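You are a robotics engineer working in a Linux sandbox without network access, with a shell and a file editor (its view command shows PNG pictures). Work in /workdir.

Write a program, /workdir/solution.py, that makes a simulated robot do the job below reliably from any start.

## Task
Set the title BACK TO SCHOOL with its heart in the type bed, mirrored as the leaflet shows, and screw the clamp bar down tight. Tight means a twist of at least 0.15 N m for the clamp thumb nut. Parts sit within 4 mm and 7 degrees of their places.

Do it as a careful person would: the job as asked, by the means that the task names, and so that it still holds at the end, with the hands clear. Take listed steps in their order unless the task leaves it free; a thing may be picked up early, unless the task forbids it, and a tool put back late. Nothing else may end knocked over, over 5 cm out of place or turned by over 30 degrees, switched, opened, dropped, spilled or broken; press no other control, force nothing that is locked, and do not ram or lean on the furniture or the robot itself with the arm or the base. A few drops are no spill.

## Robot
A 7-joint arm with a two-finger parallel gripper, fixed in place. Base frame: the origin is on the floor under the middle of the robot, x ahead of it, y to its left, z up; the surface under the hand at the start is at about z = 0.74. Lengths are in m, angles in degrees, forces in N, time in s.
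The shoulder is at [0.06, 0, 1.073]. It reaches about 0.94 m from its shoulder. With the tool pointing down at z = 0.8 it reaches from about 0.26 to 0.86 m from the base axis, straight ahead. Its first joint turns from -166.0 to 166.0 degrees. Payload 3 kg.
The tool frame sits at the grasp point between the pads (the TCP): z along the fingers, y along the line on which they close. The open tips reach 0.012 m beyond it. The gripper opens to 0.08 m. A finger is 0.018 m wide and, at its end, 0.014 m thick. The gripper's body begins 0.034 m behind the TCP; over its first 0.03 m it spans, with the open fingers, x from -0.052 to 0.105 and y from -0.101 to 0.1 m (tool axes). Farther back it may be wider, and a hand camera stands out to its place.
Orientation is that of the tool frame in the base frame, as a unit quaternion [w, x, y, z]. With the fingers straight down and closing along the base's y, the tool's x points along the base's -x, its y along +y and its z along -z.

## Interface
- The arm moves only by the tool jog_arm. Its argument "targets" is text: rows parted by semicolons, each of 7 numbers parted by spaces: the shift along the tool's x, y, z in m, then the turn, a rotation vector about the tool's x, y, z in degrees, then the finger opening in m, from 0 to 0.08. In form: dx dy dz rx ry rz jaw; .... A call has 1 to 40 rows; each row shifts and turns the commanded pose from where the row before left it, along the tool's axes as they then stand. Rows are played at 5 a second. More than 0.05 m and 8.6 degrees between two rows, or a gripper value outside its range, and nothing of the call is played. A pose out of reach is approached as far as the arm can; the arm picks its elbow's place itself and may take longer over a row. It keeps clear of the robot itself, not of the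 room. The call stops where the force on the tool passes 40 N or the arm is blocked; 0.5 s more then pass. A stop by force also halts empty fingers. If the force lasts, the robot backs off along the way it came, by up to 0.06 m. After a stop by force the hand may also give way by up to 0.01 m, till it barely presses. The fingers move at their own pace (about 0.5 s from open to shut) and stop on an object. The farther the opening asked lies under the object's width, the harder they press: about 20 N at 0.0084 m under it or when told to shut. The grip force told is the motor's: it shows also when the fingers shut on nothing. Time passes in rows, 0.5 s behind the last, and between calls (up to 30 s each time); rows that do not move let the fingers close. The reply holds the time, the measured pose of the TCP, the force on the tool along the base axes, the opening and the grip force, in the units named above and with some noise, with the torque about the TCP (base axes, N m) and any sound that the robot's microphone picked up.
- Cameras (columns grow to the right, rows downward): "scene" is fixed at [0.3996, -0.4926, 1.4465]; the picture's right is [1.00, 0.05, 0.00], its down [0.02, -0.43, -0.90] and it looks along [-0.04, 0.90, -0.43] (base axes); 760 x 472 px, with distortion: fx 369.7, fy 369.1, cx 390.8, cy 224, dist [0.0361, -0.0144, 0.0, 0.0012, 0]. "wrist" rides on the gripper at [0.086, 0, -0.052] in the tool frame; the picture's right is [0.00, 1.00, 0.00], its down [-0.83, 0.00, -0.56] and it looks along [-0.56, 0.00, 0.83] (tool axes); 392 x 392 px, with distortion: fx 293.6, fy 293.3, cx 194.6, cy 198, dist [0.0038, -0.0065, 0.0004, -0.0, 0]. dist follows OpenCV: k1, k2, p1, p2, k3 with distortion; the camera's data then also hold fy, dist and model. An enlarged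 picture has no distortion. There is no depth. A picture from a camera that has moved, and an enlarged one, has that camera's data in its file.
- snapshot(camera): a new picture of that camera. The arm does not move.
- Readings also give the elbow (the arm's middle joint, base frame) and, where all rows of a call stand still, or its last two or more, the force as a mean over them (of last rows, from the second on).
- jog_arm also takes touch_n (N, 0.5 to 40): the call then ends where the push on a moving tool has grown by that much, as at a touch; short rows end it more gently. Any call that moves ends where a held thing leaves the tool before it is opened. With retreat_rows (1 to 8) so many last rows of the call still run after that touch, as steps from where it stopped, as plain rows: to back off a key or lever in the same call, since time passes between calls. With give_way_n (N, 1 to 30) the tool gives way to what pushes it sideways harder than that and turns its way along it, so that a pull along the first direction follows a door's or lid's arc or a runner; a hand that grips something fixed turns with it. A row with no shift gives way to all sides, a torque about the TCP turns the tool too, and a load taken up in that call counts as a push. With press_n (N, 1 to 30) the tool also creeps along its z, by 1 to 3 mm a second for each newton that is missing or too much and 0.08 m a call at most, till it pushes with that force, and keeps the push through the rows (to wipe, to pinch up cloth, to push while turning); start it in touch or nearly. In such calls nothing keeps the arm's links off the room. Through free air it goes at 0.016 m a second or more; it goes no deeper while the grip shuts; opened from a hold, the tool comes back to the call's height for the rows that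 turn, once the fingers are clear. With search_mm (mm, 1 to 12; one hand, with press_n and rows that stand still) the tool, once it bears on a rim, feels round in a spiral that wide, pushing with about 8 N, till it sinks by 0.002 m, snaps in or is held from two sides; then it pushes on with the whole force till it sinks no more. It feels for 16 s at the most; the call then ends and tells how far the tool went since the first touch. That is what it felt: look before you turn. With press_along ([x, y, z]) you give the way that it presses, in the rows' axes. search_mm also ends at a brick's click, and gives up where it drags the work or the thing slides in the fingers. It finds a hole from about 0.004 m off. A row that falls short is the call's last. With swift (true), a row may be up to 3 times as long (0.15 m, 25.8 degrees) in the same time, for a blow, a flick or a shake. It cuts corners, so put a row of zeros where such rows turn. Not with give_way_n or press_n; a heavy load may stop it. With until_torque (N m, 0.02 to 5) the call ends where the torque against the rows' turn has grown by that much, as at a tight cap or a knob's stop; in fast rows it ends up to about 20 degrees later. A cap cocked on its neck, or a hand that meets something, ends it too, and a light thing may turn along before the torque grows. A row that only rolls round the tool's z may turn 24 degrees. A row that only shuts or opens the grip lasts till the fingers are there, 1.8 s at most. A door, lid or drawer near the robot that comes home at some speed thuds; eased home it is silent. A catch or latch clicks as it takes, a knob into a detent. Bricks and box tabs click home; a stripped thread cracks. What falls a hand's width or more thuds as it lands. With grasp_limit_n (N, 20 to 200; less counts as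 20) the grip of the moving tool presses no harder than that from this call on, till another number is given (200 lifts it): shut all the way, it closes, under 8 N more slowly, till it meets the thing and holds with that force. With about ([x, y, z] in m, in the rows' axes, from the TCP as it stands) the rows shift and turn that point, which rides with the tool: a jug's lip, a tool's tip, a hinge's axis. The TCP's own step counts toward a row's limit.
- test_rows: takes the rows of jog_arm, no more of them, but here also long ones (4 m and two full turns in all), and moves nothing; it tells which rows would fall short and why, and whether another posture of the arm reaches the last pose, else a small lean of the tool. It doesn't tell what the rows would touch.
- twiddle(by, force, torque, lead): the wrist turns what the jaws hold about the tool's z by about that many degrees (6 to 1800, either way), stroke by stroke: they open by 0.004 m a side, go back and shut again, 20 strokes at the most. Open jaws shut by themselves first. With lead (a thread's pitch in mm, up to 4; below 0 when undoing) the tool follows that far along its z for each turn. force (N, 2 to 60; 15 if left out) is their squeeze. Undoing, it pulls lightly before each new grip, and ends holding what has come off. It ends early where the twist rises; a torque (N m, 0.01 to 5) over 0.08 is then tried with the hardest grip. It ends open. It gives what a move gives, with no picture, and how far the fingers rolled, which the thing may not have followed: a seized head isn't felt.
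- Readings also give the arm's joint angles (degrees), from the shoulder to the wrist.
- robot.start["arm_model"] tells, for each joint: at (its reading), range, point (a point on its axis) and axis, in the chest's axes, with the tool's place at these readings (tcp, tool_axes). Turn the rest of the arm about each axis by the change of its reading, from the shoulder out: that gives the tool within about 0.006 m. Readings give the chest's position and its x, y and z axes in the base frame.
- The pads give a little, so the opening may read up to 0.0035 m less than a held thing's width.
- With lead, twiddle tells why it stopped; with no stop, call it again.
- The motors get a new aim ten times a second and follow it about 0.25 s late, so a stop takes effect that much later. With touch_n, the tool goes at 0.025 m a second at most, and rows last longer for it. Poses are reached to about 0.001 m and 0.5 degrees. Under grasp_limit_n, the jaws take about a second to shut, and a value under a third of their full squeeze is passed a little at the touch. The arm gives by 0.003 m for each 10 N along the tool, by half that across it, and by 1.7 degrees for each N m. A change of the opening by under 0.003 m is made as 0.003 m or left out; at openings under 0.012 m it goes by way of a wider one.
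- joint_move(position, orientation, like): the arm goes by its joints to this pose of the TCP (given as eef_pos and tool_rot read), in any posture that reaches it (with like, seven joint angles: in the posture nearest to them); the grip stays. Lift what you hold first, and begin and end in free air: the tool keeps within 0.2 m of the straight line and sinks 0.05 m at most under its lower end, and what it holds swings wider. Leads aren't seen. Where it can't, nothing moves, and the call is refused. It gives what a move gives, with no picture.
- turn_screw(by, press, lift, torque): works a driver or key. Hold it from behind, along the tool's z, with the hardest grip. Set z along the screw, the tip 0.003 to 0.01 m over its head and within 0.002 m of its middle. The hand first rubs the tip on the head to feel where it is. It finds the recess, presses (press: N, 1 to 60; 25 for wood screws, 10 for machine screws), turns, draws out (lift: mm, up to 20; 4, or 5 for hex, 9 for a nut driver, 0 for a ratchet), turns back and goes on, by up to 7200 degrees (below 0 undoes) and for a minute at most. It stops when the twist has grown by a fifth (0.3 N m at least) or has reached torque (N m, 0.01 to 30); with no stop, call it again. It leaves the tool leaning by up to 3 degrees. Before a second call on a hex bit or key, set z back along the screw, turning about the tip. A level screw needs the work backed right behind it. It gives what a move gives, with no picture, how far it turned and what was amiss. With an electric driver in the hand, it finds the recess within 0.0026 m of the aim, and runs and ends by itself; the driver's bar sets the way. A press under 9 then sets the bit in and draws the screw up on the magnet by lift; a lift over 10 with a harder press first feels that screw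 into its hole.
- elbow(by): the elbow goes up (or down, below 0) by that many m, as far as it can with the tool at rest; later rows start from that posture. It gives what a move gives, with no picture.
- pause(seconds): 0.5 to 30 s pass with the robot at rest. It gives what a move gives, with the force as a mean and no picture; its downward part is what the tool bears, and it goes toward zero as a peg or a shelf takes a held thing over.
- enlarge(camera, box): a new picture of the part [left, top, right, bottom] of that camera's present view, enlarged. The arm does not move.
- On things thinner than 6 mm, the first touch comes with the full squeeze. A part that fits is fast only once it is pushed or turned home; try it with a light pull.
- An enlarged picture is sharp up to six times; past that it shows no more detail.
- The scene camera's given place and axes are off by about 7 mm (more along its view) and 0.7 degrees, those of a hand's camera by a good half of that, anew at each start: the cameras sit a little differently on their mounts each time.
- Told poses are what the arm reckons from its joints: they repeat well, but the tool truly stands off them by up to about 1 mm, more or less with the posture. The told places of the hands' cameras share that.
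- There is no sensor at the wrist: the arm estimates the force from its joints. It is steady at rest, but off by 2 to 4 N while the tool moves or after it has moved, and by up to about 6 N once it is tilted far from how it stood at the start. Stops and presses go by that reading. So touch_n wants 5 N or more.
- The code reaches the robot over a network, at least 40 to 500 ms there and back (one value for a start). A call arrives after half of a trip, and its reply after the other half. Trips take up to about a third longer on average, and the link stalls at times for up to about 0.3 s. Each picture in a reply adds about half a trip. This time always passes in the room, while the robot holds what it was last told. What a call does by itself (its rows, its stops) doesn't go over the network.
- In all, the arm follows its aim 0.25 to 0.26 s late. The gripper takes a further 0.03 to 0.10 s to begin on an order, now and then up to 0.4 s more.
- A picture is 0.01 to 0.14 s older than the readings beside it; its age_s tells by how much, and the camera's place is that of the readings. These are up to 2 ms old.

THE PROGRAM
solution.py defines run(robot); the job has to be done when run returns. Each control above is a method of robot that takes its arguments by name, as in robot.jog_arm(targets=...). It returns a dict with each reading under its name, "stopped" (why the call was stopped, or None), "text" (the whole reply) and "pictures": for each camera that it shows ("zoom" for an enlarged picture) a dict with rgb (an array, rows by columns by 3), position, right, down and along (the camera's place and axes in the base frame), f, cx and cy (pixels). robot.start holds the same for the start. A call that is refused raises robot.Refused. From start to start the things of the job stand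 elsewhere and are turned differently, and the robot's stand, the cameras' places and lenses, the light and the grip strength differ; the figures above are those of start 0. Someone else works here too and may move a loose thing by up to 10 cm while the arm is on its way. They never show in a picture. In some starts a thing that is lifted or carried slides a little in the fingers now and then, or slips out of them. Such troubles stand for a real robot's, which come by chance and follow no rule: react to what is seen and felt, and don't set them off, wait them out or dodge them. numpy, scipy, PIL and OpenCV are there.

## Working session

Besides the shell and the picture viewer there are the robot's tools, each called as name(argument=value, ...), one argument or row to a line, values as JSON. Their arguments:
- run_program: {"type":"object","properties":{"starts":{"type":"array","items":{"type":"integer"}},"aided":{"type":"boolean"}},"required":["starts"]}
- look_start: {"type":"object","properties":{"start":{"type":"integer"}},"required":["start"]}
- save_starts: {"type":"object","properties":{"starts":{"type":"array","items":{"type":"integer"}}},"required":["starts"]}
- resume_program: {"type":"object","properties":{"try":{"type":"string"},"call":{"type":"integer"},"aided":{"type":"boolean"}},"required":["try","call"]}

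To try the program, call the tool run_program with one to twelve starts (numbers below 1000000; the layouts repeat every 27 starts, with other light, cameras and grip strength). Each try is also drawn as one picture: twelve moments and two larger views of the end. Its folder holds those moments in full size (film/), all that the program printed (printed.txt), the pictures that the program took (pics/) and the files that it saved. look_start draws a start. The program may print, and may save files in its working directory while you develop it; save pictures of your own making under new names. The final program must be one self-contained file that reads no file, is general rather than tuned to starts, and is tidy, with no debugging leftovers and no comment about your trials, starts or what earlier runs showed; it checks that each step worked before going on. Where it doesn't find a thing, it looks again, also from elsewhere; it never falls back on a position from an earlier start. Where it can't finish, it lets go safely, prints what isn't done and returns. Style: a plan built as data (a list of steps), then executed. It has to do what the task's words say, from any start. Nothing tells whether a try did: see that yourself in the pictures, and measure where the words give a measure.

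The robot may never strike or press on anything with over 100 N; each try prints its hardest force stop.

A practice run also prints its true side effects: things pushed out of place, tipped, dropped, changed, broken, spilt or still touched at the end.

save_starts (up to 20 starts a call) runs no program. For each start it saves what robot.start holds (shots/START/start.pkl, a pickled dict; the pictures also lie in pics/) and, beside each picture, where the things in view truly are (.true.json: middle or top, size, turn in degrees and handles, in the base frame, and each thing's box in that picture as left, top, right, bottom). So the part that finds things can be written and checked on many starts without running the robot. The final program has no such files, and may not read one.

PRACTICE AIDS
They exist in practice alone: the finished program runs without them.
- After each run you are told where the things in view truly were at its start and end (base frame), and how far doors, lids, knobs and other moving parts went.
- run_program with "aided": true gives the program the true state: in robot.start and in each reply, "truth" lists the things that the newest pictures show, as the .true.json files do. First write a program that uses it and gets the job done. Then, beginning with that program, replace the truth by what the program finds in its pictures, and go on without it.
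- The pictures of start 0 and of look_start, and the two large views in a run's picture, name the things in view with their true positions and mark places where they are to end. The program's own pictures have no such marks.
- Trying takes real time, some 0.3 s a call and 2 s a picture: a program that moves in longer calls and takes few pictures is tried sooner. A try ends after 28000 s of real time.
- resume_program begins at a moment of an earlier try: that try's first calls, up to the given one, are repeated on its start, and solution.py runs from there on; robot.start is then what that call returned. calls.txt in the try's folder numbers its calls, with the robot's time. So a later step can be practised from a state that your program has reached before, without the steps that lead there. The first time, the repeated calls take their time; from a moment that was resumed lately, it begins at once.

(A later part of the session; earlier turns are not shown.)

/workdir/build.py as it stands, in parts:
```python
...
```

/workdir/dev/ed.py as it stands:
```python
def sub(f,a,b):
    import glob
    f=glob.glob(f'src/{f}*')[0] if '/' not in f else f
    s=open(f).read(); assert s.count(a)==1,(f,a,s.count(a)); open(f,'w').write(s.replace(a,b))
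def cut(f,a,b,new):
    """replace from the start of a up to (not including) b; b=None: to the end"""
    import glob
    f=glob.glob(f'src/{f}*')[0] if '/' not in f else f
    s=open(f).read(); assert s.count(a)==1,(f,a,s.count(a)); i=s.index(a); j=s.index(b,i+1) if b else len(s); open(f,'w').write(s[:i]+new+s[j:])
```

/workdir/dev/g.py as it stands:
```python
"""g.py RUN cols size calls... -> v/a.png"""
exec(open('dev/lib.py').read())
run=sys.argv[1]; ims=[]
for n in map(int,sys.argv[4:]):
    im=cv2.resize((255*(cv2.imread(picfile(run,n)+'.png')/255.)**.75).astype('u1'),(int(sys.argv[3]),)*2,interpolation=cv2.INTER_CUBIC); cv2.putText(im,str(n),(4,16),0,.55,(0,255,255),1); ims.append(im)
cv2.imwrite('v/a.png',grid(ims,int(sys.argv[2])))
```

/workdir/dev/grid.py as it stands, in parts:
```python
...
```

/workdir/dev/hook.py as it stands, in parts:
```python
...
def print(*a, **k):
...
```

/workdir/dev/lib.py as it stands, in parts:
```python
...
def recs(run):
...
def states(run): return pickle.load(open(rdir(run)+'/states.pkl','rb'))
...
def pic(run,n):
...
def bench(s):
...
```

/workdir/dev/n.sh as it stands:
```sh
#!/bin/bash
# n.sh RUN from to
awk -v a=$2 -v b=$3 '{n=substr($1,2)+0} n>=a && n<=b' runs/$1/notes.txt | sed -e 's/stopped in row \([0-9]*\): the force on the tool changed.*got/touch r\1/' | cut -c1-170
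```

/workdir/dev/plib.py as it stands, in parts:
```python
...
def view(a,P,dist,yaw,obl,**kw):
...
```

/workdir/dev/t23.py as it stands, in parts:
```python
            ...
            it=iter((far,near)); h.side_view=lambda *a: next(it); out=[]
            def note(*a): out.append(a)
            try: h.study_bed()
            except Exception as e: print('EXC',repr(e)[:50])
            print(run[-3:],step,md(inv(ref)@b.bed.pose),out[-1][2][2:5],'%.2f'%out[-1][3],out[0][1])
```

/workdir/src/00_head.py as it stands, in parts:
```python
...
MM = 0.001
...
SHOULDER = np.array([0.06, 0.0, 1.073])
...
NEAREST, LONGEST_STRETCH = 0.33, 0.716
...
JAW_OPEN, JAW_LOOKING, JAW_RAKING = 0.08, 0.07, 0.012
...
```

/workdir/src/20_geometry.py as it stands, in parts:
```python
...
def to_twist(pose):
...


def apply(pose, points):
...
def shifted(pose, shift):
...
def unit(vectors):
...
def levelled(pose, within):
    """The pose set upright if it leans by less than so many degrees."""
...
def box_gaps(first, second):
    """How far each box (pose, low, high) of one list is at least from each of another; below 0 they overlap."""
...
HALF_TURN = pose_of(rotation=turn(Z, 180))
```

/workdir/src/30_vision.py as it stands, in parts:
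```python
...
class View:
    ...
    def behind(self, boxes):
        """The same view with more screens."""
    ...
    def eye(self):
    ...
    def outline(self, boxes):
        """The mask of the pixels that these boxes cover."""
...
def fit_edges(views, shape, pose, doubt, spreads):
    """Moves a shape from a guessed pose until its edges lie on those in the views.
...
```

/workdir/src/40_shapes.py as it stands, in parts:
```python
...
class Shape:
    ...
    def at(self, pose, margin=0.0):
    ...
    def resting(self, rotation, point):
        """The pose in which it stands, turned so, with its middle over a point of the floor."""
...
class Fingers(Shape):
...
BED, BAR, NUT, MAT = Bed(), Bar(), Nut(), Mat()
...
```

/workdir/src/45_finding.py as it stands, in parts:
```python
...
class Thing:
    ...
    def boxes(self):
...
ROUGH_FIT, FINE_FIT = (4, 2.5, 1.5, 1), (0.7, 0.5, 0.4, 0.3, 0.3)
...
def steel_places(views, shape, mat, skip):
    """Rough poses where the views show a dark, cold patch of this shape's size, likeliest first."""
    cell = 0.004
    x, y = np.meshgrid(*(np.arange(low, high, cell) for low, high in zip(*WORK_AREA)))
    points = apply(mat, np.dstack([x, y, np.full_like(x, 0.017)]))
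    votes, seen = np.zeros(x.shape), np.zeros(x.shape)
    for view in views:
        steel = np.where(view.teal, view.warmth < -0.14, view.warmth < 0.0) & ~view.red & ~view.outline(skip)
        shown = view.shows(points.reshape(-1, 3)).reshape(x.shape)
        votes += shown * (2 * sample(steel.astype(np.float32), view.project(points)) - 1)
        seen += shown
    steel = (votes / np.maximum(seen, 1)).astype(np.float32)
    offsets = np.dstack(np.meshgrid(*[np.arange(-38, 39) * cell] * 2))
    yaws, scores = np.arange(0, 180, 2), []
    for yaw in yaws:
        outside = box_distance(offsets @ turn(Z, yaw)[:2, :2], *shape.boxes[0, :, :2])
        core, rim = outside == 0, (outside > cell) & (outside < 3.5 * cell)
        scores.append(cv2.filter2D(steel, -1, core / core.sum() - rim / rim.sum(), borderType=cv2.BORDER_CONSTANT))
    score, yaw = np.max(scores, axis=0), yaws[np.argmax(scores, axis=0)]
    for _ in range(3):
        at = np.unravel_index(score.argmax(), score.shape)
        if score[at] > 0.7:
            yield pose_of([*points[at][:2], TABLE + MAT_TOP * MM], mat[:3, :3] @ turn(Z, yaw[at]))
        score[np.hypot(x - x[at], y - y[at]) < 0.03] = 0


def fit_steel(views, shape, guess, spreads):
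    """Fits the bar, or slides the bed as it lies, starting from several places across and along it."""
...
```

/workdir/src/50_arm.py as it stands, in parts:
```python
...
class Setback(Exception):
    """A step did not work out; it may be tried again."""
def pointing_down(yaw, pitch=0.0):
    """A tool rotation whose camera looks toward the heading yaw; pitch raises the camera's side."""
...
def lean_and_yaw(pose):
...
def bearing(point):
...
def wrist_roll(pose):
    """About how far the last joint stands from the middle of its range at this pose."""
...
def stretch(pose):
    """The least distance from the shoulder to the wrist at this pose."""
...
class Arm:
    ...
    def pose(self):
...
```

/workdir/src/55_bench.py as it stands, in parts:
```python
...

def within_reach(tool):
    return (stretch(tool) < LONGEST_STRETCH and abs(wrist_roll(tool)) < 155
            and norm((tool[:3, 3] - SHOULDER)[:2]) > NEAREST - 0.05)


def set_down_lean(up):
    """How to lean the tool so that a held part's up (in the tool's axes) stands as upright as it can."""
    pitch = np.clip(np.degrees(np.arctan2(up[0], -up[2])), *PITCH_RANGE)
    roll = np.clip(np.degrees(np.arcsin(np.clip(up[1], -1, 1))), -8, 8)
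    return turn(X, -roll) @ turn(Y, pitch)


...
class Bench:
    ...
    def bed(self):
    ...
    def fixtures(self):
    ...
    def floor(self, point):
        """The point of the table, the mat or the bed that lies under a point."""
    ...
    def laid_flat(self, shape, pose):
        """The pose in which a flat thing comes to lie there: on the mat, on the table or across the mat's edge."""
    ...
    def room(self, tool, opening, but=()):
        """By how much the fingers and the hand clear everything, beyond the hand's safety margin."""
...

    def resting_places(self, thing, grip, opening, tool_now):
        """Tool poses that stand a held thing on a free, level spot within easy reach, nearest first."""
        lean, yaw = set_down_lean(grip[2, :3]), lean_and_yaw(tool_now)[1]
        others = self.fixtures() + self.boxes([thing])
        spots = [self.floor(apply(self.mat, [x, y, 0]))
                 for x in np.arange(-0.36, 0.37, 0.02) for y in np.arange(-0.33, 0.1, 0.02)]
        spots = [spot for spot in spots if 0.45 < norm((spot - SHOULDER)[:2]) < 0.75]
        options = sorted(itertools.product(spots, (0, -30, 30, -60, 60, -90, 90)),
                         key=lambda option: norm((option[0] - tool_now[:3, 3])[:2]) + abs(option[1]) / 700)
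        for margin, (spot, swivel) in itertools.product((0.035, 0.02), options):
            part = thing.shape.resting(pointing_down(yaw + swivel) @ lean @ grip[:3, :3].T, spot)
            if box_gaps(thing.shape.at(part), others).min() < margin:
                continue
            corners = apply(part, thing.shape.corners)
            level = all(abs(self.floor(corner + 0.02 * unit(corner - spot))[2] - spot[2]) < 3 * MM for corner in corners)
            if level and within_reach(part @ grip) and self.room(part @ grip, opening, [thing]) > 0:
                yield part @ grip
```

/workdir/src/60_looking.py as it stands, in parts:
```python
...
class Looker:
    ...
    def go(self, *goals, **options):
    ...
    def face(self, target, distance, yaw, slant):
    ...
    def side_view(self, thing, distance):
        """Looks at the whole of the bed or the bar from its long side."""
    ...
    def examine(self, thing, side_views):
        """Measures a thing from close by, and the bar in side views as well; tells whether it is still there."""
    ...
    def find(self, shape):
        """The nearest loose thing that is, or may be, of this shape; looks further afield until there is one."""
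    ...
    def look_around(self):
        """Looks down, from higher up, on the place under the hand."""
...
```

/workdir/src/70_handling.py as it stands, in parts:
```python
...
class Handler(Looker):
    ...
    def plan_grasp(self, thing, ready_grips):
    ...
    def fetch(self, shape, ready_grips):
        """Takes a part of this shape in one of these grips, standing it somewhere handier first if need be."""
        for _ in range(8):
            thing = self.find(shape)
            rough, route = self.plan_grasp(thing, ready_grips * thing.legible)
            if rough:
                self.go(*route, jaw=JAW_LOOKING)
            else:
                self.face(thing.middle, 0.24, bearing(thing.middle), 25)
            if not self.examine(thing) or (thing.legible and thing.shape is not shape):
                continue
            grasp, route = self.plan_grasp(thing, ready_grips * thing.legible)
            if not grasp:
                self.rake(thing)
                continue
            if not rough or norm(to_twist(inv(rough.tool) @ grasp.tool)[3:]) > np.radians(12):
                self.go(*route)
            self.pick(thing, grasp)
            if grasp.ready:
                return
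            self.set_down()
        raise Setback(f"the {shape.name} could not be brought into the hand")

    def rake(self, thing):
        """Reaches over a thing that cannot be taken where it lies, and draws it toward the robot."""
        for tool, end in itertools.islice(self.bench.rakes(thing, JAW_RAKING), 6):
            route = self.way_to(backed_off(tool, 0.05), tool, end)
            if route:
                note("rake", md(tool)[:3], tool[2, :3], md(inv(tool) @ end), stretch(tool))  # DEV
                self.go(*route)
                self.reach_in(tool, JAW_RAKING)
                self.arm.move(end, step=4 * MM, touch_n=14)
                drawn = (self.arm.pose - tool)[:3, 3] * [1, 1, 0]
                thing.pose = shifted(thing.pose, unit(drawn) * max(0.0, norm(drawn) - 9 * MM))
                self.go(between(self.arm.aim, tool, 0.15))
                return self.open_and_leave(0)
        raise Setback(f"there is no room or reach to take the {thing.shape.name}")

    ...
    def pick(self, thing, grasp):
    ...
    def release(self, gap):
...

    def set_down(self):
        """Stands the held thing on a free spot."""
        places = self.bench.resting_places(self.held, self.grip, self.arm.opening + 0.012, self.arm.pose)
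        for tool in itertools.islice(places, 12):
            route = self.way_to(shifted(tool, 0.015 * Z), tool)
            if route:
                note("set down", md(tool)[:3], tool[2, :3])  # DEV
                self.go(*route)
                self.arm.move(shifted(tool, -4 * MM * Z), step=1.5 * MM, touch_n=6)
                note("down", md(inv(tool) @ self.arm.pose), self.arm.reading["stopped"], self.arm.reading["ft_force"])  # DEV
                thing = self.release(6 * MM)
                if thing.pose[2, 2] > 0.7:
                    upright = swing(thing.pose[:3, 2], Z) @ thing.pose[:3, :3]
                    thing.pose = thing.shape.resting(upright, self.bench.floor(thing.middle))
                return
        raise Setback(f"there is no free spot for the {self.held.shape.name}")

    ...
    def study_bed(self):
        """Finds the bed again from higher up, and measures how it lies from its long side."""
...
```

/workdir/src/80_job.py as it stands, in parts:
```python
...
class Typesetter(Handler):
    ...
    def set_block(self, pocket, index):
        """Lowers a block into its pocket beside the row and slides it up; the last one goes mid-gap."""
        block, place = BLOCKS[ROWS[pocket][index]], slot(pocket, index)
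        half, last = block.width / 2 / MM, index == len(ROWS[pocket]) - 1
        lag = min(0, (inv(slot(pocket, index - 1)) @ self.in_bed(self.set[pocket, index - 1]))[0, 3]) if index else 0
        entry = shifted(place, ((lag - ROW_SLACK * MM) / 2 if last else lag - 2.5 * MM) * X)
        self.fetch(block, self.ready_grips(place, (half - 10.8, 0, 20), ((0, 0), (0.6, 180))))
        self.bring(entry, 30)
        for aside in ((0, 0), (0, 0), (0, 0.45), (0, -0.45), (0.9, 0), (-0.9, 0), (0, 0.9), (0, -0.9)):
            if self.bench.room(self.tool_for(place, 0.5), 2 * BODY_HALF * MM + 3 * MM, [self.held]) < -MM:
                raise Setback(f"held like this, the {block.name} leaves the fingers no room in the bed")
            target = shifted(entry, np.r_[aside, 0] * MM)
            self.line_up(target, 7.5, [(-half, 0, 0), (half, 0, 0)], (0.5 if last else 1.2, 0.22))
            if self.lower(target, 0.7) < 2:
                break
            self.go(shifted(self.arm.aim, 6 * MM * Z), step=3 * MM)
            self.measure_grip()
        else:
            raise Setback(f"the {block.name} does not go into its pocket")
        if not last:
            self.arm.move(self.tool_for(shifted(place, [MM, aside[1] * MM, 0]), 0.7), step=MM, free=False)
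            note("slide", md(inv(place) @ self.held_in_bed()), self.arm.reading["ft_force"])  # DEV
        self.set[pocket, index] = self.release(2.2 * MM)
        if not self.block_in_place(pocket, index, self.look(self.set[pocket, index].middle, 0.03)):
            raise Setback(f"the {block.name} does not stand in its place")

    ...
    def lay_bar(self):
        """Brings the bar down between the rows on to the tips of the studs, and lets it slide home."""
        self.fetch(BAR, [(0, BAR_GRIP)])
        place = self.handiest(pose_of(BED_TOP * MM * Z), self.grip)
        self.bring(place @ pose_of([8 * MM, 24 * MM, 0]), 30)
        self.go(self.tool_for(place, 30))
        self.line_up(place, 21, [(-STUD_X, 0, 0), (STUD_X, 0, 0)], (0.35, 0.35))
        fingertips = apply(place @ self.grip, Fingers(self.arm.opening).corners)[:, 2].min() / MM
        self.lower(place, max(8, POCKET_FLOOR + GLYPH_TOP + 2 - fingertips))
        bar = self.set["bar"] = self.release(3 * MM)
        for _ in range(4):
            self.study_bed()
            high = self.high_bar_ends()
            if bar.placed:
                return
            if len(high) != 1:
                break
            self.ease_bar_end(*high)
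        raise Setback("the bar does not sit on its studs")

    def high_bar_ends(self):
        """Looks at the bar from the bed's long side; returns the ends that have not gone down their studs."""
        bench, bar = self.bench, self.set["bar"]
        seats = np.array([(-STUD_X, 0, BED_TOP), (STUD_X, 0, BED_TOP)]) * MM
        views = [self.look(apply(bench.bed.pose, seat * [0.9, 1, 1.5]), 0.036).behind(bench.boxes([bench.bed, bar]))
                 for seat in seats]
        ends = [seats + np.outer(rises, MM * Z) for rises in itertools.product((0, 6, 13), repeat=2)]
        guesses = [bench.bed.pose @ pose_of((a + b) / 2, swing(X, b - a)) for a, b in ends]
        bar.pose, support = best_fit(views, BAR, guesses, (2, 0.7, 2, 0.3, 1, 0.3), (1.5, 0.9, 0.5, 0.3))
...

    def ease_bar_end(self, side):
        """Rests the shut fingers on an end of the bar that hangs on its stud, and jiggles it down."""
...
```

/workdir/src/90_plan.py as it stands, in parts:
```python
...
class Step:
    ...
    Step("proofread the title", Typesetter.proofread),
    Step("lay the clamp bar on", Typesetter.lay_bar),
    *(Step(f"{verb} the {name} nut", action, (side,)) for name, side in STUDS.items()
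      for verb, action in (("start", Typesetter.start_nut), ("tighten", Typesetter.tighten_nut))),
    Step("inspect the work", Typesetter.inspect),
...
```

```bash
cd /workdir && sed -i 's/            def note(\*a): out.append(a)/            sys.modules["lib"].note=lambda *a: out.append(a)/' dev/t23.py && python3 dev/t23.py
```

```text
109 3 [-0.  0.  0.  0.  0. -0.] [-0.4  -0.23  0.23] 0.79 [np.float64(0.78), np.float64(0.69), np.float64(0.59), np.float64(0.58), np.float64(0.61), np.float64(0.61), np.float64(0.78)]
109 17 [ 0.43  0.09 -0.37 -0.    0.    0.16] [-0.77 -0.54  0.54] 0.72 [np.float64(0.78), np.float64(0.77)]
109 18 [ 0.19  0.22 -0.29 -0.    0.   -0.02] [-0.69 -0.04  0.15] 0.78 [np.float64(0.78), np.float64(0.61), np.float64(0.62), np.float64(0.76)]
109 23 [ 0.17 -0.56 -0.45 -0.   -0.   -0.11] [-0.85 -0.09  0.24] 0.81 [np.float64(0.8), np.float64(0.65), np.float64(0.64), np.float64(0.74)]
111 3 [-0.02 -0.01  0.01  0.01 -0.04 -0.01] [-1.37 -0.16  0.83] 0.71 [np.float64(0.69), np.float64(0.59), np.float64(0.55), np.float64(0.54), np.float64(0.48), np.float64(0.47), np.float64(0.69)]
111 17 [ 0.33  0.19 -0.44  0.07 -0.04  0.04] [-1.81 -0.1   0.83] 0.71 [np.float64(0.64), np.float64(0.64)]
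111 18 [ 0.37  0.39 -0.53  0.46 -0.01  0.11] [-1.9   0.29  0.86] 0.68 [np.float64(0.67), np.float64(0.51), np.float64(0.66)]
113 3 [ 0.01 -0.    0.01 -0.04  0.02 -0.01] [-2.56  0.89 -0.61] 0.74 [np.float64(0.58), np.float64(0.66), np.float64(0.5), np.float64(0.5), np.float64(0.45), np.float64(0.47), np.float64(0.66)]
113 17 [ 0.16 -0.33 -0.28 -0.75 -0.15  0.11] [-2.85  0.18 -0.77] 0.74 [np.float64(0.64), np.float64(0.65)]
113 18 [-0.29 -0.1  -0.31 -0.79 -0.2   0.12] [-2.9   0.14 -0.84] 0.79 [np.float64(0.67), np.float64(0.7)]
115 3 [-0.    0.01 -0.    0.    0.   -0.  ] [-0.61 -0.41  0.28] 0.82 [np.float64(0.81), np.float64(0.71), np.float64(0.62), np.float64(0.66), np.float64(0.62), np.float64(0.61), np.float64(0.81)]
115 17 [ 0.04  0.5  -0.38  0.   -0.   -0.03] [-0.99 -0.12  0.24] 0.84 [np.float64(0.79), np.float64(0.8)]
115 18 [-0.12  0.65 -0.43  0.   -0.   -0.08] [-1.04 -0.05  0.03] 0.81 [np.float64(0.8), np.float64(0.67), np.float64(0.66), np.float64(0.8)]
115 23 [ 0.16 -0.75 -0.53 -0.    0.   -0.1 ] [-1.14 -0.08  0.16] 0.82 [np.float64(0.78), np.float64(0.65), np.float64(0.65), np.float64(0.78)]
116 3 [-0.01  0.01 -0.01  0.   -0.   -0.01] [ 0.28 -0.15  0.56] 0.82 [np.float64(0.77), np.float64(0.66), np.float64(0.58), np.float64(0.61), np.float64(0.57), np.float64(0.57), np.float64(0.77)]
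116 17 [ 0.23  0.04  0.26 -0.    0.   -0.03] [ 0.54 -0.27  0.47] 0.82 [np.float64(0.76), np.float64(0.75)]
116 18 [ 0.19  0.36 -0.28 -0.    0.   -0.1 ] [ 0.   -0.1   0.22] 0.80 [np.float64(0.78), np.float64(0.63), np.float64(0.62), np.float64(0.75)]
116 23 [ 0.64 -0.37 -0.57 -0.    0.   -0.25] [-0.29 -0.26  0.38] 0.80 [np.float64(0.81), np.float64(0.65), np.float64(0.67), np.float64(0.76)]
117 3 [-0.    0.01 -0.   -0.   -0.   -0.  ] [-0.48 -0.58  0.36] 0.81 [np.float64(0.77), np.float64(0.67), np.float64(0.55), np.float64(0.54), np.float64(0.55), np.float64(0.55), np.float64(0.77)]
117 17 [-0.32  0.34 -0.06 -0.   -0.   -0.09] [-0.53 -0.24  0.17] 0.82 [np.float64(0.72), np.float64(0.79)]
117 18 [-0.24  0.51 -0.37 -0.   -0.   -0.03] [-0.84 -0.31  0.23] 0.80 [np.float64(0.77), np.float64(0.77)]
117 23 [ 0.04 -0.19 -0.47 -0.   -0.    0.22] [-0.94 -0.44  0.28] 0.81 [np.float64(0.7), np.float64(0.76)]
119 3 [-0.  0. -0.  0.  0. -0.] [-0.23 -0.4   0.12] 0.79 [np.float64(0.75), np.float64(0.67), np.float64(0.58), np.float64(0.56), np.float64(0.57), np.float64(0.59), np.float64(0.75)]
119 17 [ 0.28  0.01 -0.19 -0.   -0.    0.19] [-0.42 -0.24  0.33] 0.78 [np.float64(0.74), np.float64(0.77)]
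126 3 [-0.02 -0.02  0.02 -0.04 -0.04 -0.02] [-1.1   0.68  1.38] 0.84 [np.float64(0.27), np.float64(0.26), np.float64(0.23), np.float64(0.24), np.float64(0.8)]
128 3 [-0.    0.01 -0.    0.    0.   -0.  ] [-0.01 -0.33  0.33] 0.81 [np.float64(0.79), np.float64(0.69), np.float64(0.59), np.float64(0.64), np.float64(0.61), np.float64(0.61), np.float64(0.79)]
128 17 [ 0.02  0.11 -0.24 -0.    0.   -0.04] [-0.24 -0.23  0.25] 0.83 [np.float64(0.77), np.float64(0.78)]
128 18 [-0.25  0.45 -0.58  0.   -0.   -0.01] [-0.59 -0.13  0.19] 0.81 [np.float64(0.78), np.float64(0.64), np.float64(0.62), np.float64(0.77)]
128 23 [ 0.24  0.63 -0.5   0.   -0.   -0.07] [-0.5  -0.19  0.27] 0.79 [np.float64(0.77), np.float64(0.64), np.float64(0.62), np.float64(0.77)]
129 3 [-0.   -0.01  0.02 -0.01 -0.01 -0.01] [-1.33 -0.04  0.41] 0.73 [np.float64(0.73), np.float64(0.64), np.float64(0.52), np.float64(0.5), np.float64(0.51), np.float64(0.49), np.float64(0.74)]
129 17 [ 0.6  -0.3  -0.39 -0.15  0.53  0.1 ] [-1.81 -0.18  0.96] 0.71 [np.float64(0.68), np.float64(0.69)]
129 18 [ 1.13 -0.4  -0.43  0.01  0.69  0.2 ] [-1.82  0.08  1.12] 0.73 [np.float64(0.65), np.float64(0.66)]
129 23 [ 0.43 -0.63 -1.02 -0.09  0.52 -1.13] [-2.41 -0.31  0.97] 0.72 [np.float64(0.62), np.float64(0.64)]
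130 3 [ 0.13 -0.06  0.1   0.   -0.    0.06] [-0.01  0.07 -0.13] 0.81 [np.float64(0.82), np.float64(0.72), np.float64(0.63), np.float64(0.62), np.float64(0.63), np.float64(0.66), np.float64(0.82)]
130 17 [ 0.21 -0.03 -0.19  0.    0.   -0.04] [-0.3  -0.07 -0.1 ] 0.80 [np.float64(0.79), np.float64(0.77)]
130 18 [ 0.38  0.13 -0.3   0.    0.    0.07] [-0.41  0.07  0.01] 0.77 [np.float64(0.79), np.float64(0.64), np.float64(0.66), np.float64(0.75)]
130 23 [ 0.4  -0.97 -0.51  0.    0.   -0.5 ] [-0.62 -0.08 -0.06] 0.83 [np.float64(0.82), np.float64(0.66), np.float64(0.69), np.float64(0.78)]
134 3 [-0.01  0.   -0.   -0.   -0.   -0.01] [-0.12 -0.52  0.55] 0.82 [np.float64(0.8), np.float64(0.7), np.float64(0.59), np.float64(0.63), np.float64(0.61), np.float64(0.66), np.float64(0.8)]
134 17 [-0.38  0.19 -0.37  0.   -0.   -0.12] [-0.48 -0.33  0.48] 0.81 [np.float64(0.76), np.float64(0.76)]
134 18 [-0.15  0.15 -0.47  0.   -0.   -0.13] [-0.59 -0.49  0.33] 0.79 [np.float64(0.81), np.float64(0.7), np.float64(0.66), np.float64(0.82)]
134 23 [ 0.13 -0.46 -0.37  0.   -0.    0.08] [-0.49 -0.6   0.37] 0.84 [np.float64(0.82), np.float64(0.68), np.float64(0.66), np.float64(0.81)]
```

```bash
cd /workdir && sed -i 's/,out\[0\]\[1\])/)/' dev/t23.py && python3 dev/t23.py moved | awk '{printf "%s | ", substr($0,1,48)} NR%3==0{print ""}' & cd /workdir; cat > dev/t24.py <<'E'
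from lib import *
for d in sorted(glob.glob('runs/024*')):
    run=d[5:]; S=states(run); R=recs(run); b=bench(S[4])
    wide=[n for n,r in R.items() if r[0]=='enlarge' and r[1]['box'][2]-r[1]['box'][0]==392]
    v=pic(run,[w for w in wide if w<=S[4]['call']][-1]).behind(b.boxes([b.bed],1.5*MM))
    print(run[-3:],['%.2f'%fit_edges([v],BED,fit_steel([v],BED,b.laid_flat(BED,b.bed.pose@w),ROUGH_FIT[1:]).pose,(3,3,1.5,.7,.7,1),FINE_FIT)[1] for w in (np.eye(4),HALF_TURN)],end='')
E
python3 dev/t24.py > /tmp/o; wait; cat /tmp/o
```

```text
109 3 [-0.  0.  0.  0. -0. -0.] [-0.4  -0.23  0. | 109 17 [ 0.42  0.26 -0.28  0.   -0.    0.15] [-0 | 109 18 [ 0.16  0.22 -0.28 -0.    0.   -0.01] [-0 | 
109 23 [ 0.16 -0.56 -0.44 -0.    0.   -0.12] [-0 | 111 3 [-0.02 -0.01  0.01  0.01 -0.04 -0.01] [-1. | 111 17 [ 0.33  0.23 -0.43  0.15 -0.05  0.03] [-1 | 
111 18 [ 0.31  0.38 -0.5   0.44 -0.08  0.08] [-1 | 113 3 [ 0.01 -0.01  0.01 -0.04  0.01 -0.  ] [-2. | 113 17 [ 0.22 -0.32 -0.26 -0.76 -0.08  0.08] [-2 | 
113 18 [-0.23 -0.09 -0.27 -0.77 -0.15  0.1 ] [-2 | 115 3 [-0.    0.01 -0.    0.    0.   -0.  ] [-0. | 115 17 [ 0.09  0.5  -0.38  0.    0.   -0.02] [-1 | 
115 18 [-0.12  0.65 -0.42  0.    0.   -0.07] [-1 | 115 23 [ 0.11 -0.76 -0.51  0.    0.   -0.12] [-1 | 116 3 [-0.01  0.01 -0.01  0.   -0.   -0.01] [ 0. | 
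116 17 [ 0.26  0.04  0.25  0.   -0.   -0.02] [ 0 | 116 18 [ 0.18  0.37 -0.28  0.    0.   -0.09] [ 0 | 116 23 [ 0.65 -0.38 -0.58  0.    0.   -0.25] [-0 | 
117 3 [-0.    0.01 -0.    0.   -0.   -0.  ] [-0. | 117 17 [-0.31  0.32 -0.05 -0.   -0.   -0.09] [-0 | 117 18 [-0.23  0.51 -0.38 -0.   -0.   -0.03] [-0 | 
117 23 [ 0.11 -0.21 -0.46  0.   -0.    0.24] [-0 | 119 3 [-0.  0. -0.  0.  0. -0.] [-0.23 -0.4   0. | 119 17 [ 0.28  0.01 -0.2   0.    0.    0.19] [-0 | 
EXC AttributeError("'Handler' object has no attr | 126 3 [30.03 38.78  1.37 -0.84 -1.36  9.61] [0.5 | 128 3 [-0.  0. -0.  0.  0. -0.] [-0.01 -0.33  0. | 
128 17 [ 0.11  0.13 -0.29  0.    0.   -0.01] [-0 | 128 18 [-0.25  0.45 -0.57  0.    0.   -0.01] [-0 | 128 23 [ 0.24  0.63 -0.49  0.    0.   -0.07] [-0 | 
129 3 [-0.01 -0.02  0.03 -0.03 -0.01 -0.01] [-1. | 129 17 [ 0.55 -0.33 -0.33 -0.18  0.48  0.08] [-1 | 129 18 [ 1.03 -0.39 -0.46  0.02  0.61  0.17] [-1 | 
129 23 [ 0.44 -0.74 -0.97 -0.31  0.52 -1.13] [-2 | 130 3 [ 0.13 -0.06  0.1   0.   -0.    0.06] [-0. | 130 17 [ 0.22 -0.03 -0.19  0.    0.   -0.03] [-0 | 
130 18 [ 0.38  0.1  -0.24  0.   -0.    0.06] [-0 | 130 23 [ 0.39 -0.97 -0.51  0.   -0.   -0.49] [-0 | 134 3 [-0.01  0.   -0.    0.   -0.   -0.01] [-0. | 
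134 17 [-0.4   0.21 -0.34  0.   -0.   -0.13] [-0 | 134 18 [-0.16  0.13 -0.43  0.   -0.   -0.12] [-0 | 134 23 [ 0.07 -0.46 -0.37  0.   -0.    0.06] [-0 | 
109 ['0.79', '0.70']111 ['0.71', '0.65']113 ['0.74', '0.68']115 ['0.82', '0.72']116 ['0.82', '0.71']117 ['0.81', '0.72']119 ['0.79', '0.69']126 ['0.84', '0.75']128 ['0.81', '0.72']129 ['0.73', '0.65']130 ['0.81', '0.71']134 ['0.82', '0.72']
```

```bash
cd /workdir && cat > /tmp/e.py <<'E'
exec(open('dev/ed.py').read())
cut('70','''        for _ in range(8):
            thing = self.find(shape)''','''    def rake(self''','''        for _ in range(8):
            if self.held:
                self.set_down(ready_grips)
            thing = self.find(shape)
            side_views = [self.side_view(thing, 0.27)] if shape is BAR else []
            grasp, route = self.plan_grasp(thing, ready_grips * thing.legible)
            if grasp:
                self.go(*route, jaw=JAW_LOOKING)
            else:
                self.face(thing.middle, 0.24, bearing(thing.middle), 25)
            if not self.examine(thing, side_views):
                self.look_around()
            elif thing.shape is shape or not thing.legible:
                grasp, route = self.plan_grasp(thing, ready_grips * thing.legible)
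                if not grasp:
                    self.rake(thing)
                    continue
                off = to_twist(inv(self.arm.pose) @ route[-1])
                if norm(off[:3]) > 0.02 or norm(off[3:]) > np.radians(12):
                    self.go(*route)
                self.pick(thing, grasp)
                if grasp.ready:
                    return
        raise Setback(f"the {shape.name} could not be brought into the hand")

''')
sub('70','''    def set_down(self):
        """Stands the held thing on a free spot."""
        places = self.bench.resting_places(self.held, self.grip, self.arm.opening + 0.012, self.arm.pose)
''','''    def set_down(self, next_grips=()):
        """Stands the held thing on a free spot, turned so that it can be taken in one of these grips."""
        places = self.bench.resting_places(self.held, self.grip, self.arm.opening + 0.012, self.arm.pose, next_grips)
''')
s=open('src/55_bench.py').read(); i=s.index('    def resting_places(')
open('src/55_bench.py','w').write(s[:i]+'''    def resting_places(self, thing, grip, opening, tool_now, next_grips):
        """Tool poses that stand a held thing on a free, level spot, handy for one of the next grips; nearest first."""
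        def level(part, spot):
            around = [corner + 0.02 * unit(corner - spot) for corner in apply(part, thing.shape.corners)]
            return all(abs(self.floor(point)[2] - spot[2]) < 3 * MM for point in around)

        def handy(part):
            tools = [levelled(part, 45) @ twin @ next_grip for twin in thing.shape.twins for next_grip in next_grips]
            return part[2, 2] < 0.7 or not tools or any(
                within_reach(tool, spare=1) and self.room(tool, 0.04, [thing]) > 2 * MM for tool in tools)

        lean, yaw = set_down_lean(grip[2, :3]), lean_and_yaw(tool_now)[1]
        others, fingertips = self.fixtures() + self.boxes([thing]), Fingers(opening).corners
        spots = [self.floor(apply(self.mat, [x, y, 0]))
                 for x in np.arange(-0.36, 0.37, 0.02) for y in np.arange(-0.33, 0.1, 0.02)]
        spots = [spot for spot in spots if 0.45 < norm((spot - SHOULDER)[:2]) < 0.75]
        options = sorted(itertools.product(spots, range(-150, 181, 30)),
                         key=lambda option: norm((option[0] - tool_now[:3, 3])[:2]) + abs(option[1]) / 700)
        for margin, (spot, swivel) in itertools.product((0.035, 0.02, 0.008), options):
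            part = thing.shape.resting(pointing_down(yaw + swivel) @ lean @ grip[:3, :3].T, spot)
            tool = shifted(part @ grip, max(0.0, spot[2] - apply(part @ grip, fingertips)[:, 2].min()) * Z)
            if (within_reach(tool) and box_gaps(thing.shape.at(part), others).min() > margin and level(part, spot)
                    and self.room(tool, opening, [thing]) > 0 and handy(part)):
                yield tool


''')
cut('55','def within_reach(tool):','def set_down_lean','''def within_reach(tool, spare=0):
    return (stretch(tool) < LONGEST_STRETCH - 0.01 * spare and abs(wrist_roll(tool)) < 155 - 15 * spare
            and norm((tool[:3, 3] - SHOULDER)[:2]) > NEAREST - 0.05)


''')
sub('80','self.release(2.2 * MM)','self.release(1.7 * MM)')
cut('80','''        bar = self.set["bar"] = self.release(3 * MM)''','''    def high_bar_ends''','''        bar = self.set["bar"] = self.release(3 * MM)
        bar.pose, bar.placed = self.bench.bed.pose @ place, True

    def seat_bar(self):
        """Sees that the bar has gone down both studs; eases it down or lays it anew if it has not."""
        for attempt in range(6):
            self.study_bed()
            high = self.high_bar_ends()
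            if self.set["bar"].placed:
                return
            if high and attempt % 3 < 2:
                self.ease_bar_end(high[attempt % len(high)])
            else:
                self.lay_bar()
        raise Setback("the bar does not sit on its studs")

''')
sub('90','''Typesetter.lay_bar),
''','''Typesetter.lay_bar),
    Step("seat the clamp bar", Typesetter.seat_bar),
''')
E
python3 /tmp/e.py; dev/n.sh 024_start126 45 56; grep -h " bar \[" runs/024*/notes.txt | grep -v steel | head -30; grep -h -A7 "===== 18" runs/024_start1{09,15,16,28}/notes.txt | grep -E "in hand|lower|examine"; for s in 109 115 116 117 128 130 134 111 113 129; do awk '/===== 18/{f=1} /===== 19/{f=0} f' runs/024_start$s/notes.txt | grep -E "lower" | head -1; done
```

```text
#46 steel bed [0.74, 0.82, 0.61, 0.6, 0.62, 0.62] bed@[450.  424.4 759.6] yaw -95.7 tilt 0.6 m 0.82
#46 steel bar [0.78, 0.78, 0.6, 0.6, 0.47, 0.47] bar@[462.6 736.  751.8] yaw -60.2 tilt 0.5 m 0.78
#46 ===== 3 measure the type bed robot 80s real 284s
#49 steel bed [0.29, 0.3, 0.25, 0.25] bed@[469.4 393.1 759.7] yaw -139.6 tilt 7.5 m 0.30
#52 study bed@[450.9 423.9 759.9] yaw -95.3 tilt 1.6 m 0.84 [0.2  1.03 0.29 0.27 1.01 0.38]
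#52 ===== 4 set B in the long pocket robot 106s real 318s
#53 grasp True [-2.55 -0.   20.  ] [-0. -0. -1.] 0.036 0.6817
#55 gone B@[401.  679.2 758.2] yaw -132.8 tilt 0.0 m 0.89
#56 identify B@[453.6 640.9 757.6] yaw -133.3 tilt 0.6 m 0.89
#457 bar [0.34 0.51 1.09 0.34 0.44 1.05] 0.849
#596 bar [ 0.01  0.39  1.54  0.   -0.37  2.61] 0.8428
#436 bar [-3.18 -1.26 10.56 -3.18 -1.09  9.27] 0.7632
#486 bar [-2.89  1.63  5.22 -2.9   2.35  6.03] 0.7785
#476 bar [ 0.21 -0.21  1.48  0.21 -0.81  1.37] 0.8382
#645 bar [ 0.    0.03  0.78  0.   -0.11  0.23] 0.8592
#424 bar [ 0.21 -0.61  1.26  0.21  0.28  0.76] 0.8206
#578 bar [ 1.02  0.   -0.14  1.01 -0.56  2.48] 0.8618
#448 bar [-0.08 -0.49  1.37 -0.08 -0.56  1.67] 0.8121
#584 bar [ 0.   -0.14  0.19  0.   -0.03  0.21] 0.818
#467 bar [ 0.05 -1.16  1.39  0.04  0.07  0.67] 0.8293
#619 bar [ 0.   -0.37 -0.39 -0.   -0.02  0.53] 0.8378
#371 bar [ 3.22  0.07  3.15  3.2  -0.29  6.28] 0.7257
#387 bar [-0.11  0.34 -0.08 -0.12 -0.6   1.64] 0.8157
#527 bar [-0.02  0.54  1.87 -0.1   2.69  7.28] 0.7164
#541 bar [-0.66  0.15  2.4  -0.66 -0.82  3.86] 0.6553
#555 bar [ 0.22 -0.08  5.66  0.17  0.26  0.94] 0.724
#569 bar [ 0.74 -0.23  0.84  0.72 -0.73  3.5 ] 0.73
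#584 bar [-0.17  0.31  2.17 -0.18 -0.5   3.4 ] 0.6421
#598 bar [ 0.52 -0.05  5.58  0.52 -0.49  4.55] 0.7165
#455 bar [0.44 0.27 0.72 0.44 0.44 1.25] 0.8528
#611 bar [-0.   -0.43  2.54 -0.01  0.35  1.51] 0.8341
#442 bar [ 0.16  0.04  2.02  0.15 -0.02  0.34] 0.8471
#581 bar [ 0.01  0.21  1.25  0.   -0.05  0.22] 0.8427
#428 examine bar@[509.7 579.5 760.2] yaw -44.8 tilt 0.3 m 0.86 [ 1.35 -0.47  3.44 -0.    0.34 -0.04]
#437 in hand [ 0.3  -0.04 -0.   -0.    0.    0.13] 0.8257 0.0154
#443 examine bar@[544.8 544.1 758.8] yaw -44.6 tilt 0.3 m 0.88 [2.   0.95 0.01 0.   0.25 0.56]
#452 in hand [-0.34  0.35  0.   -0.   -0.   -0.  ] 0.8393 0.0153
#398 examine bar@[579.9 510.1 759.8] yaw -44.6 tilt 0.2 m 0.87 [ 9.48 -2.27  2.54  0.    0.21 -1.44]
#407 in hand [ 0.2   0.13  0.    0.   -0.   -0.02] 0.8456 0.0156
#440 examine bar@[509.2 508.9 759.2] yaw 135.3 tilt 0.0 m 0.88 [-2.31 -1.   -0.26 -0.    0.03  0.44]
#449 in hand [-0.41 -0.33  0.   -0.   -0.    0.3 ] 0.8665 0.0156
#446 lower 13.68 [ 0.55 -0.45 14.03  0.26  0.01 -0.01] [-0.8, 0.1, -0.4]
#465 lower 13.4 [-0.2   0.21 13.25 -0.03 -0.14 -0.17] [-0.9, -2.2, 1.6]
#413 lower 13.59 [-0.19  0.19 13.25  0.06  0.05  0.11] [-0.4, -2.9, 1.1]
#437 lower 14.42 [-0.03  0.32 14.26  0.   -0.26  0.08] [-0.4, -1.3, -1.3]
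#456 lower 14.02 [-0.07  0.24 14.18  0.01  0.1   0.21] [0.2, 0.9, -0.6]
#444 lower 13.28 [ 0.05 -0.35 13.15 -0.02  0.03  0.09] [2.0, 2.4, -1.6]
#431 lower 14.14 [-0.02 -0.2  13.91 -0.21 -0.05  0.15] [2.0, -3.1, -0.5]
#425 lower 16.15 [ 0.47 -0.42 16.    0.34  0.11  0.04] [0.6, -0.1, 0.5]
#475 lower 13.79 [ 0.3  -0.06 14.05  0.11 -0.22  0.12] [2.4, 0.5, -3.1]
#360 lower 14.36 [-0.4   0.49 15.09  0.06  0.23  0.04] [0.5, 0.2, 0.1]
```

```bash
cd /workdir && python3 dev/g.py 024_start126 2 500 49 52; cat > dev/a.py <<'E'
from lib import *
R=recs('024_start126')
for n in range(40,53):
    k,kw,r=R[n]; print(n,k,len(kw.get('targets','').split(';')),{a:r.get(a) for a in ('clock','eef_pos','joint angles','stopped') if a in r})
print(R[48][2]['text'][-500:]); print(R[47][2]['text'][-400:])
E
python3 dev/a.py
```

```text
40 enlarge 1 {'stopped': None}
41 enlarge 1 {'stopped': None}
42 enlarge 1 {'stopped': None}
43 enlarge 1 {'stopped': None}
44 test_rows 7 {'stopped': None}
45 jog_arm 14 {'clock': 80.2, 'eef_pos': [0.2686, 0.6947, 1.0151], 'joint angles': [63.2, 40.5, 14.4, 67.4, -6.5, 78.4, 31.1], 'stopped': None}
46 enlarge 1 {'stopped': None}
47 test_rows 6 {'stopped': None}
48 jog_arm 12 {'clock': 100.7, 'eef_pos': [0.3668, 0.433, 1.0393], 'joint angles': [46.3, 1.6, 6.1, 120.6, 8.6, 63.0, 53.9], 'stopped': None}
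49 enlarge 1 {'stopped': None}
50 test_rows 4 {'stopped': None}
51 jog_arm 8 {'clock': 106.4, 'eef_pos': [0.4262, 0.4269, 0.9124], 'joint angles': [43.2, 17.3, 4.6, 119.8, 8.0, 48.8, 47.9], 'stopped': None}
52 enlarge 1 {'stopped': None}
clock: 100.7
eef_pos: [0.3668, 0.433, 1.0393]
tool_rot: [-0.08, 0.05, 0.995, 0.004]
ft_force: [1.0, 0.3, 0.4]
mean force: [0.72, 0.01, 0.75]
ft_torque: [-0.12, 0.21, 0.06]
opening: 0.05
grip_force: 0.1
joint angles: [46.3, 1.6, 6.1, 120.6, 8.6, 63.0, 53.9]
elbow: [0.1169, 0.0719, 1.3871]
joints allow a turn about the tool's z of: [60.0, -260.0]
chest position: [0.0, 0.0001, 1.0729]
chest axes: [[1.0, 0.0, 0.0], [0.0, 1.0, 0.0], [0.0, 0.0, 1.0]]
every row is in reach
```

View /workdir/v/a.png

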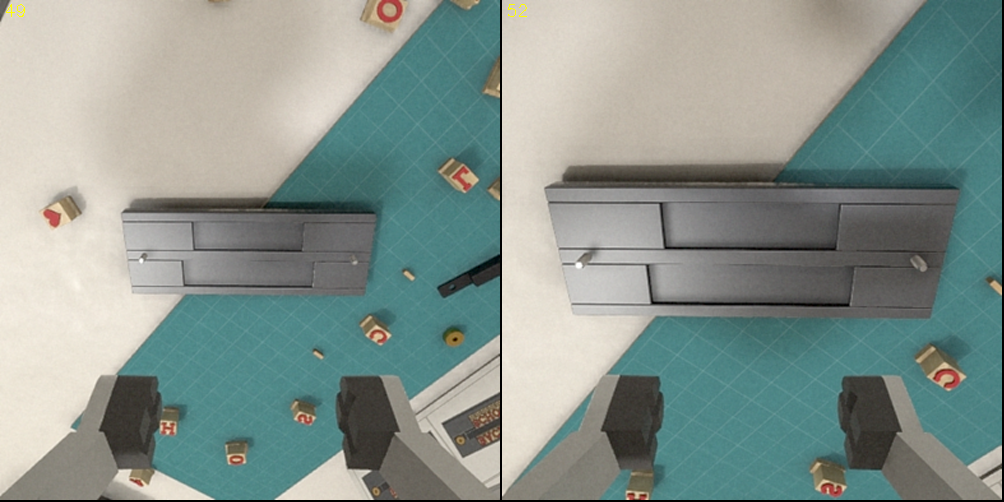

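```bash
cd /workdir && cat > dev/a.py <<'E'
from lib import *
ims=[]
for d in sorted(glob.glob('runs/024*')):
    run=d[5:]; S=states(run); R=recs(run); b=bench(S[4])
    wide=[n for n,r in R.items() if r[0]=='enlarge' and r[1]['box'][2]-r[1]['box'][0]==392]
    v=pic(run,[w for w in wide if w<=S[4]['call']][-2])
    bed=v.outline(BED.at(b.bed.pose,-4*MM)[:1]); tab=v.outline([(b.mat,np.array([-.3,-.4,0]),np.array([.3,-.17,0]))])&~v.outline(b.boxes([],5*MM)+v.screens)
    mat=v.outline([(b.mat,np.array([-.2,-.15,0]),np.array([.2,.1,0]))])&~v.outline(b.boxes([],5*MM)+v.screens)
    q=lambda a:np.percentile(a,(5,50,95))
    g=list(steel_places([v],BED,b.mat,b.fixtures()))
    print(run[-3:],'bed',q(v.warmth[bed]),'tab',q(v.warmth[tab]),'| red',q(v.redness[bed]),q(v.redness[tab]),'| G',q(v.smooth[bed][:,1]).round(),q(v.smooth[tab][:,1]).round(),[int(norm((x-b.bed.pose)[:2,3])*1000) for x in g])
    if run[-3:] in ('126','129','109'): ims.append(np.vstack([np.clip(128+v.warmth*800,0,255).astype('u1'),255*(np.where(v.teal, v.warmth < -0.14, v.warmth < 0.0)).astype('u1')]))
cv2.imwrite('v/a.png',np.hstack(ims))
E
python3 dev/a.py
```

```text
109 bed [-0.14 -0.09 -0.06] tab [0.08 0.1  0.11] | red [0.02 0.05 0.08] [0.05 0.08 0.1 ] | G [35. 53. 75.] [147. 178. 208.] [1, 30, 33]
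111 bed [-0.14 -0.1  -0.05] tab [0.1  0.12 0.13] | red [-0.02  0.01  0.04] [0.02 0.03 0.05] | G [40. 56. 71.] [155. 192. 217.] [1, 30, 33]
113 bed [-0.13 -0.09 -0.05] tab [0.1  0.11 0.12] | red [0.03 0.05 0.1 ] [0.07 0.08 0.1 ] | G [42. 69. 90.] [153. 203. 234.] [1, 30, 33]
115 bed [-0.13 -0.08 -0.05] tab [0.05 0.09 0.1 ] | red [0.1  0.13 0.15] [-0.    0.13  0.16] | G [43. 70. 97.] [171. 223. 255.] [1, 33, 30]
116 bed [-0.14 -0.1  -0.06] tab [0.08 0.09 0.1 ] | red [0.04 0.06 0.07] [0.04 0.08 0.1 ] | G [46. 66. 91.] [183. 210. 244.] [1, 30, 33]
117 bed [-0.12 -0.08 -0.05] tab [0.1  0.11 0.12] | red [0.06 0.09 0.11] [0.09 0.11 0.13] | G [38. 59. 71.] [155. 186. 213.] [2, 30, 35]
119 bed [-0.13 -0.09 -0.05] tab [0.09 0.1  0.1 ] | red [0.04 0.07 0.09] [0.06 0.08 0.1 ] | G [43. 62. 83.] [170. 197. 232.] [0, 32, 31]
126 bed [-0.1  -0.06  0.03] tab [0.1  0.11 0.13] | red [-0.01  0.01  0.03] [0.03 0.05 0.07] | G [ 59.  85. 167.] [160. 190. 226.] [40, 67]
128 bed [-0.15 -0.1  -0.06] tab [0.07 0.09 0.1 ] | red [0.04 0.06 0.08] [0.02 0.07 0.1 ] | G [41. 62. 87.] [171. 198. 228.] [1, 30, 33]
129 bed [-0.14 -0.1  -0.05] tab [0.09 0.1  0.11] | red [0.02 0.04 0.06] [0.07 0.08 0.1 ] | G [39. 60. 82.] [134. 149. 184.] [2, 32, 31]
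130 bed [-0.14 -0.09 -0.06] tab [0.08 0.09 0.11] | red [0.01 0.04 0.06] [0.03 0.06 0.08] | G [40. 61. 86.] [169. 199. 228.] [1, 32, 31]
134 bed [-0.12 -0.07 -0.04] tab [0.12 0.13 0.14] | red [-0.01  0.01  0.03] [0.03 0.04 0.06] | G [45. 66. 88.] [180. 206. 241.] [2, 29, 34]
```

View /workdir/v/a.png

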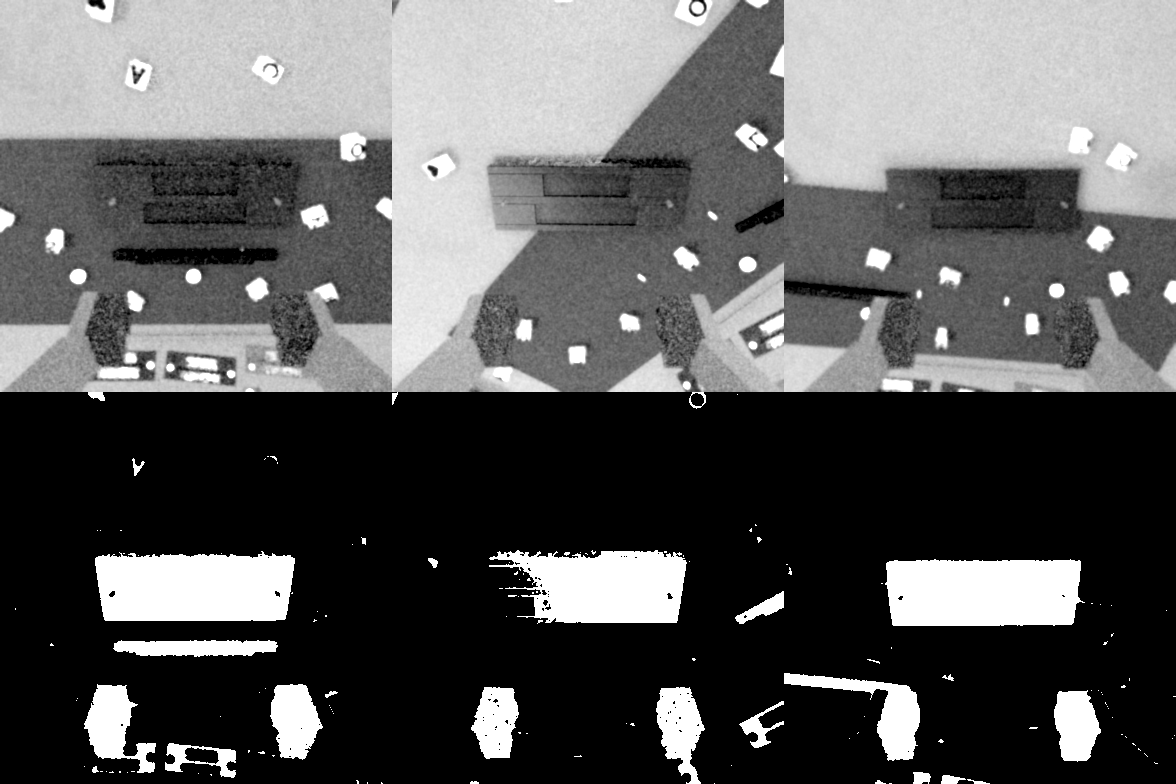

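```bash
cd /workdir && cat > /tmp/e.py <<'E'
exec(open('dev/ed.py').read())
sub('45','''        steel = np.where(view.teal, view.warmth < -0.14, view.warmth < 0.0) & ~view.red & ~view.outline(skip)
''','''        glare = view.smooth[..., 1] > 235
        steel = (view.warmth < np.where(view.teal, -0.14, 0.04)) & ~(view.red | glare | view.outline(skip))
''')
E
python3 /tmp/e.py; python3 dev/a.py | awk '{print $1,$(NF-2),$(NF-1),$NF}' | tr '\n' ' '; python3 build.py
```

```text
109 [1, 30, 33] 111 [1, 30, 33] 113 [1, 30, 33] 115 [1, 33, 30] 116 [1, 30, 33] 117 [2, 30, 35] 119 [0, 32, 31] 126 [79, 44, 11] 128 [1, 30, 33] 129 [2, 32, 31] 130 [1, 32, 31] 134 [2, 29, 34] 2012 lines
```

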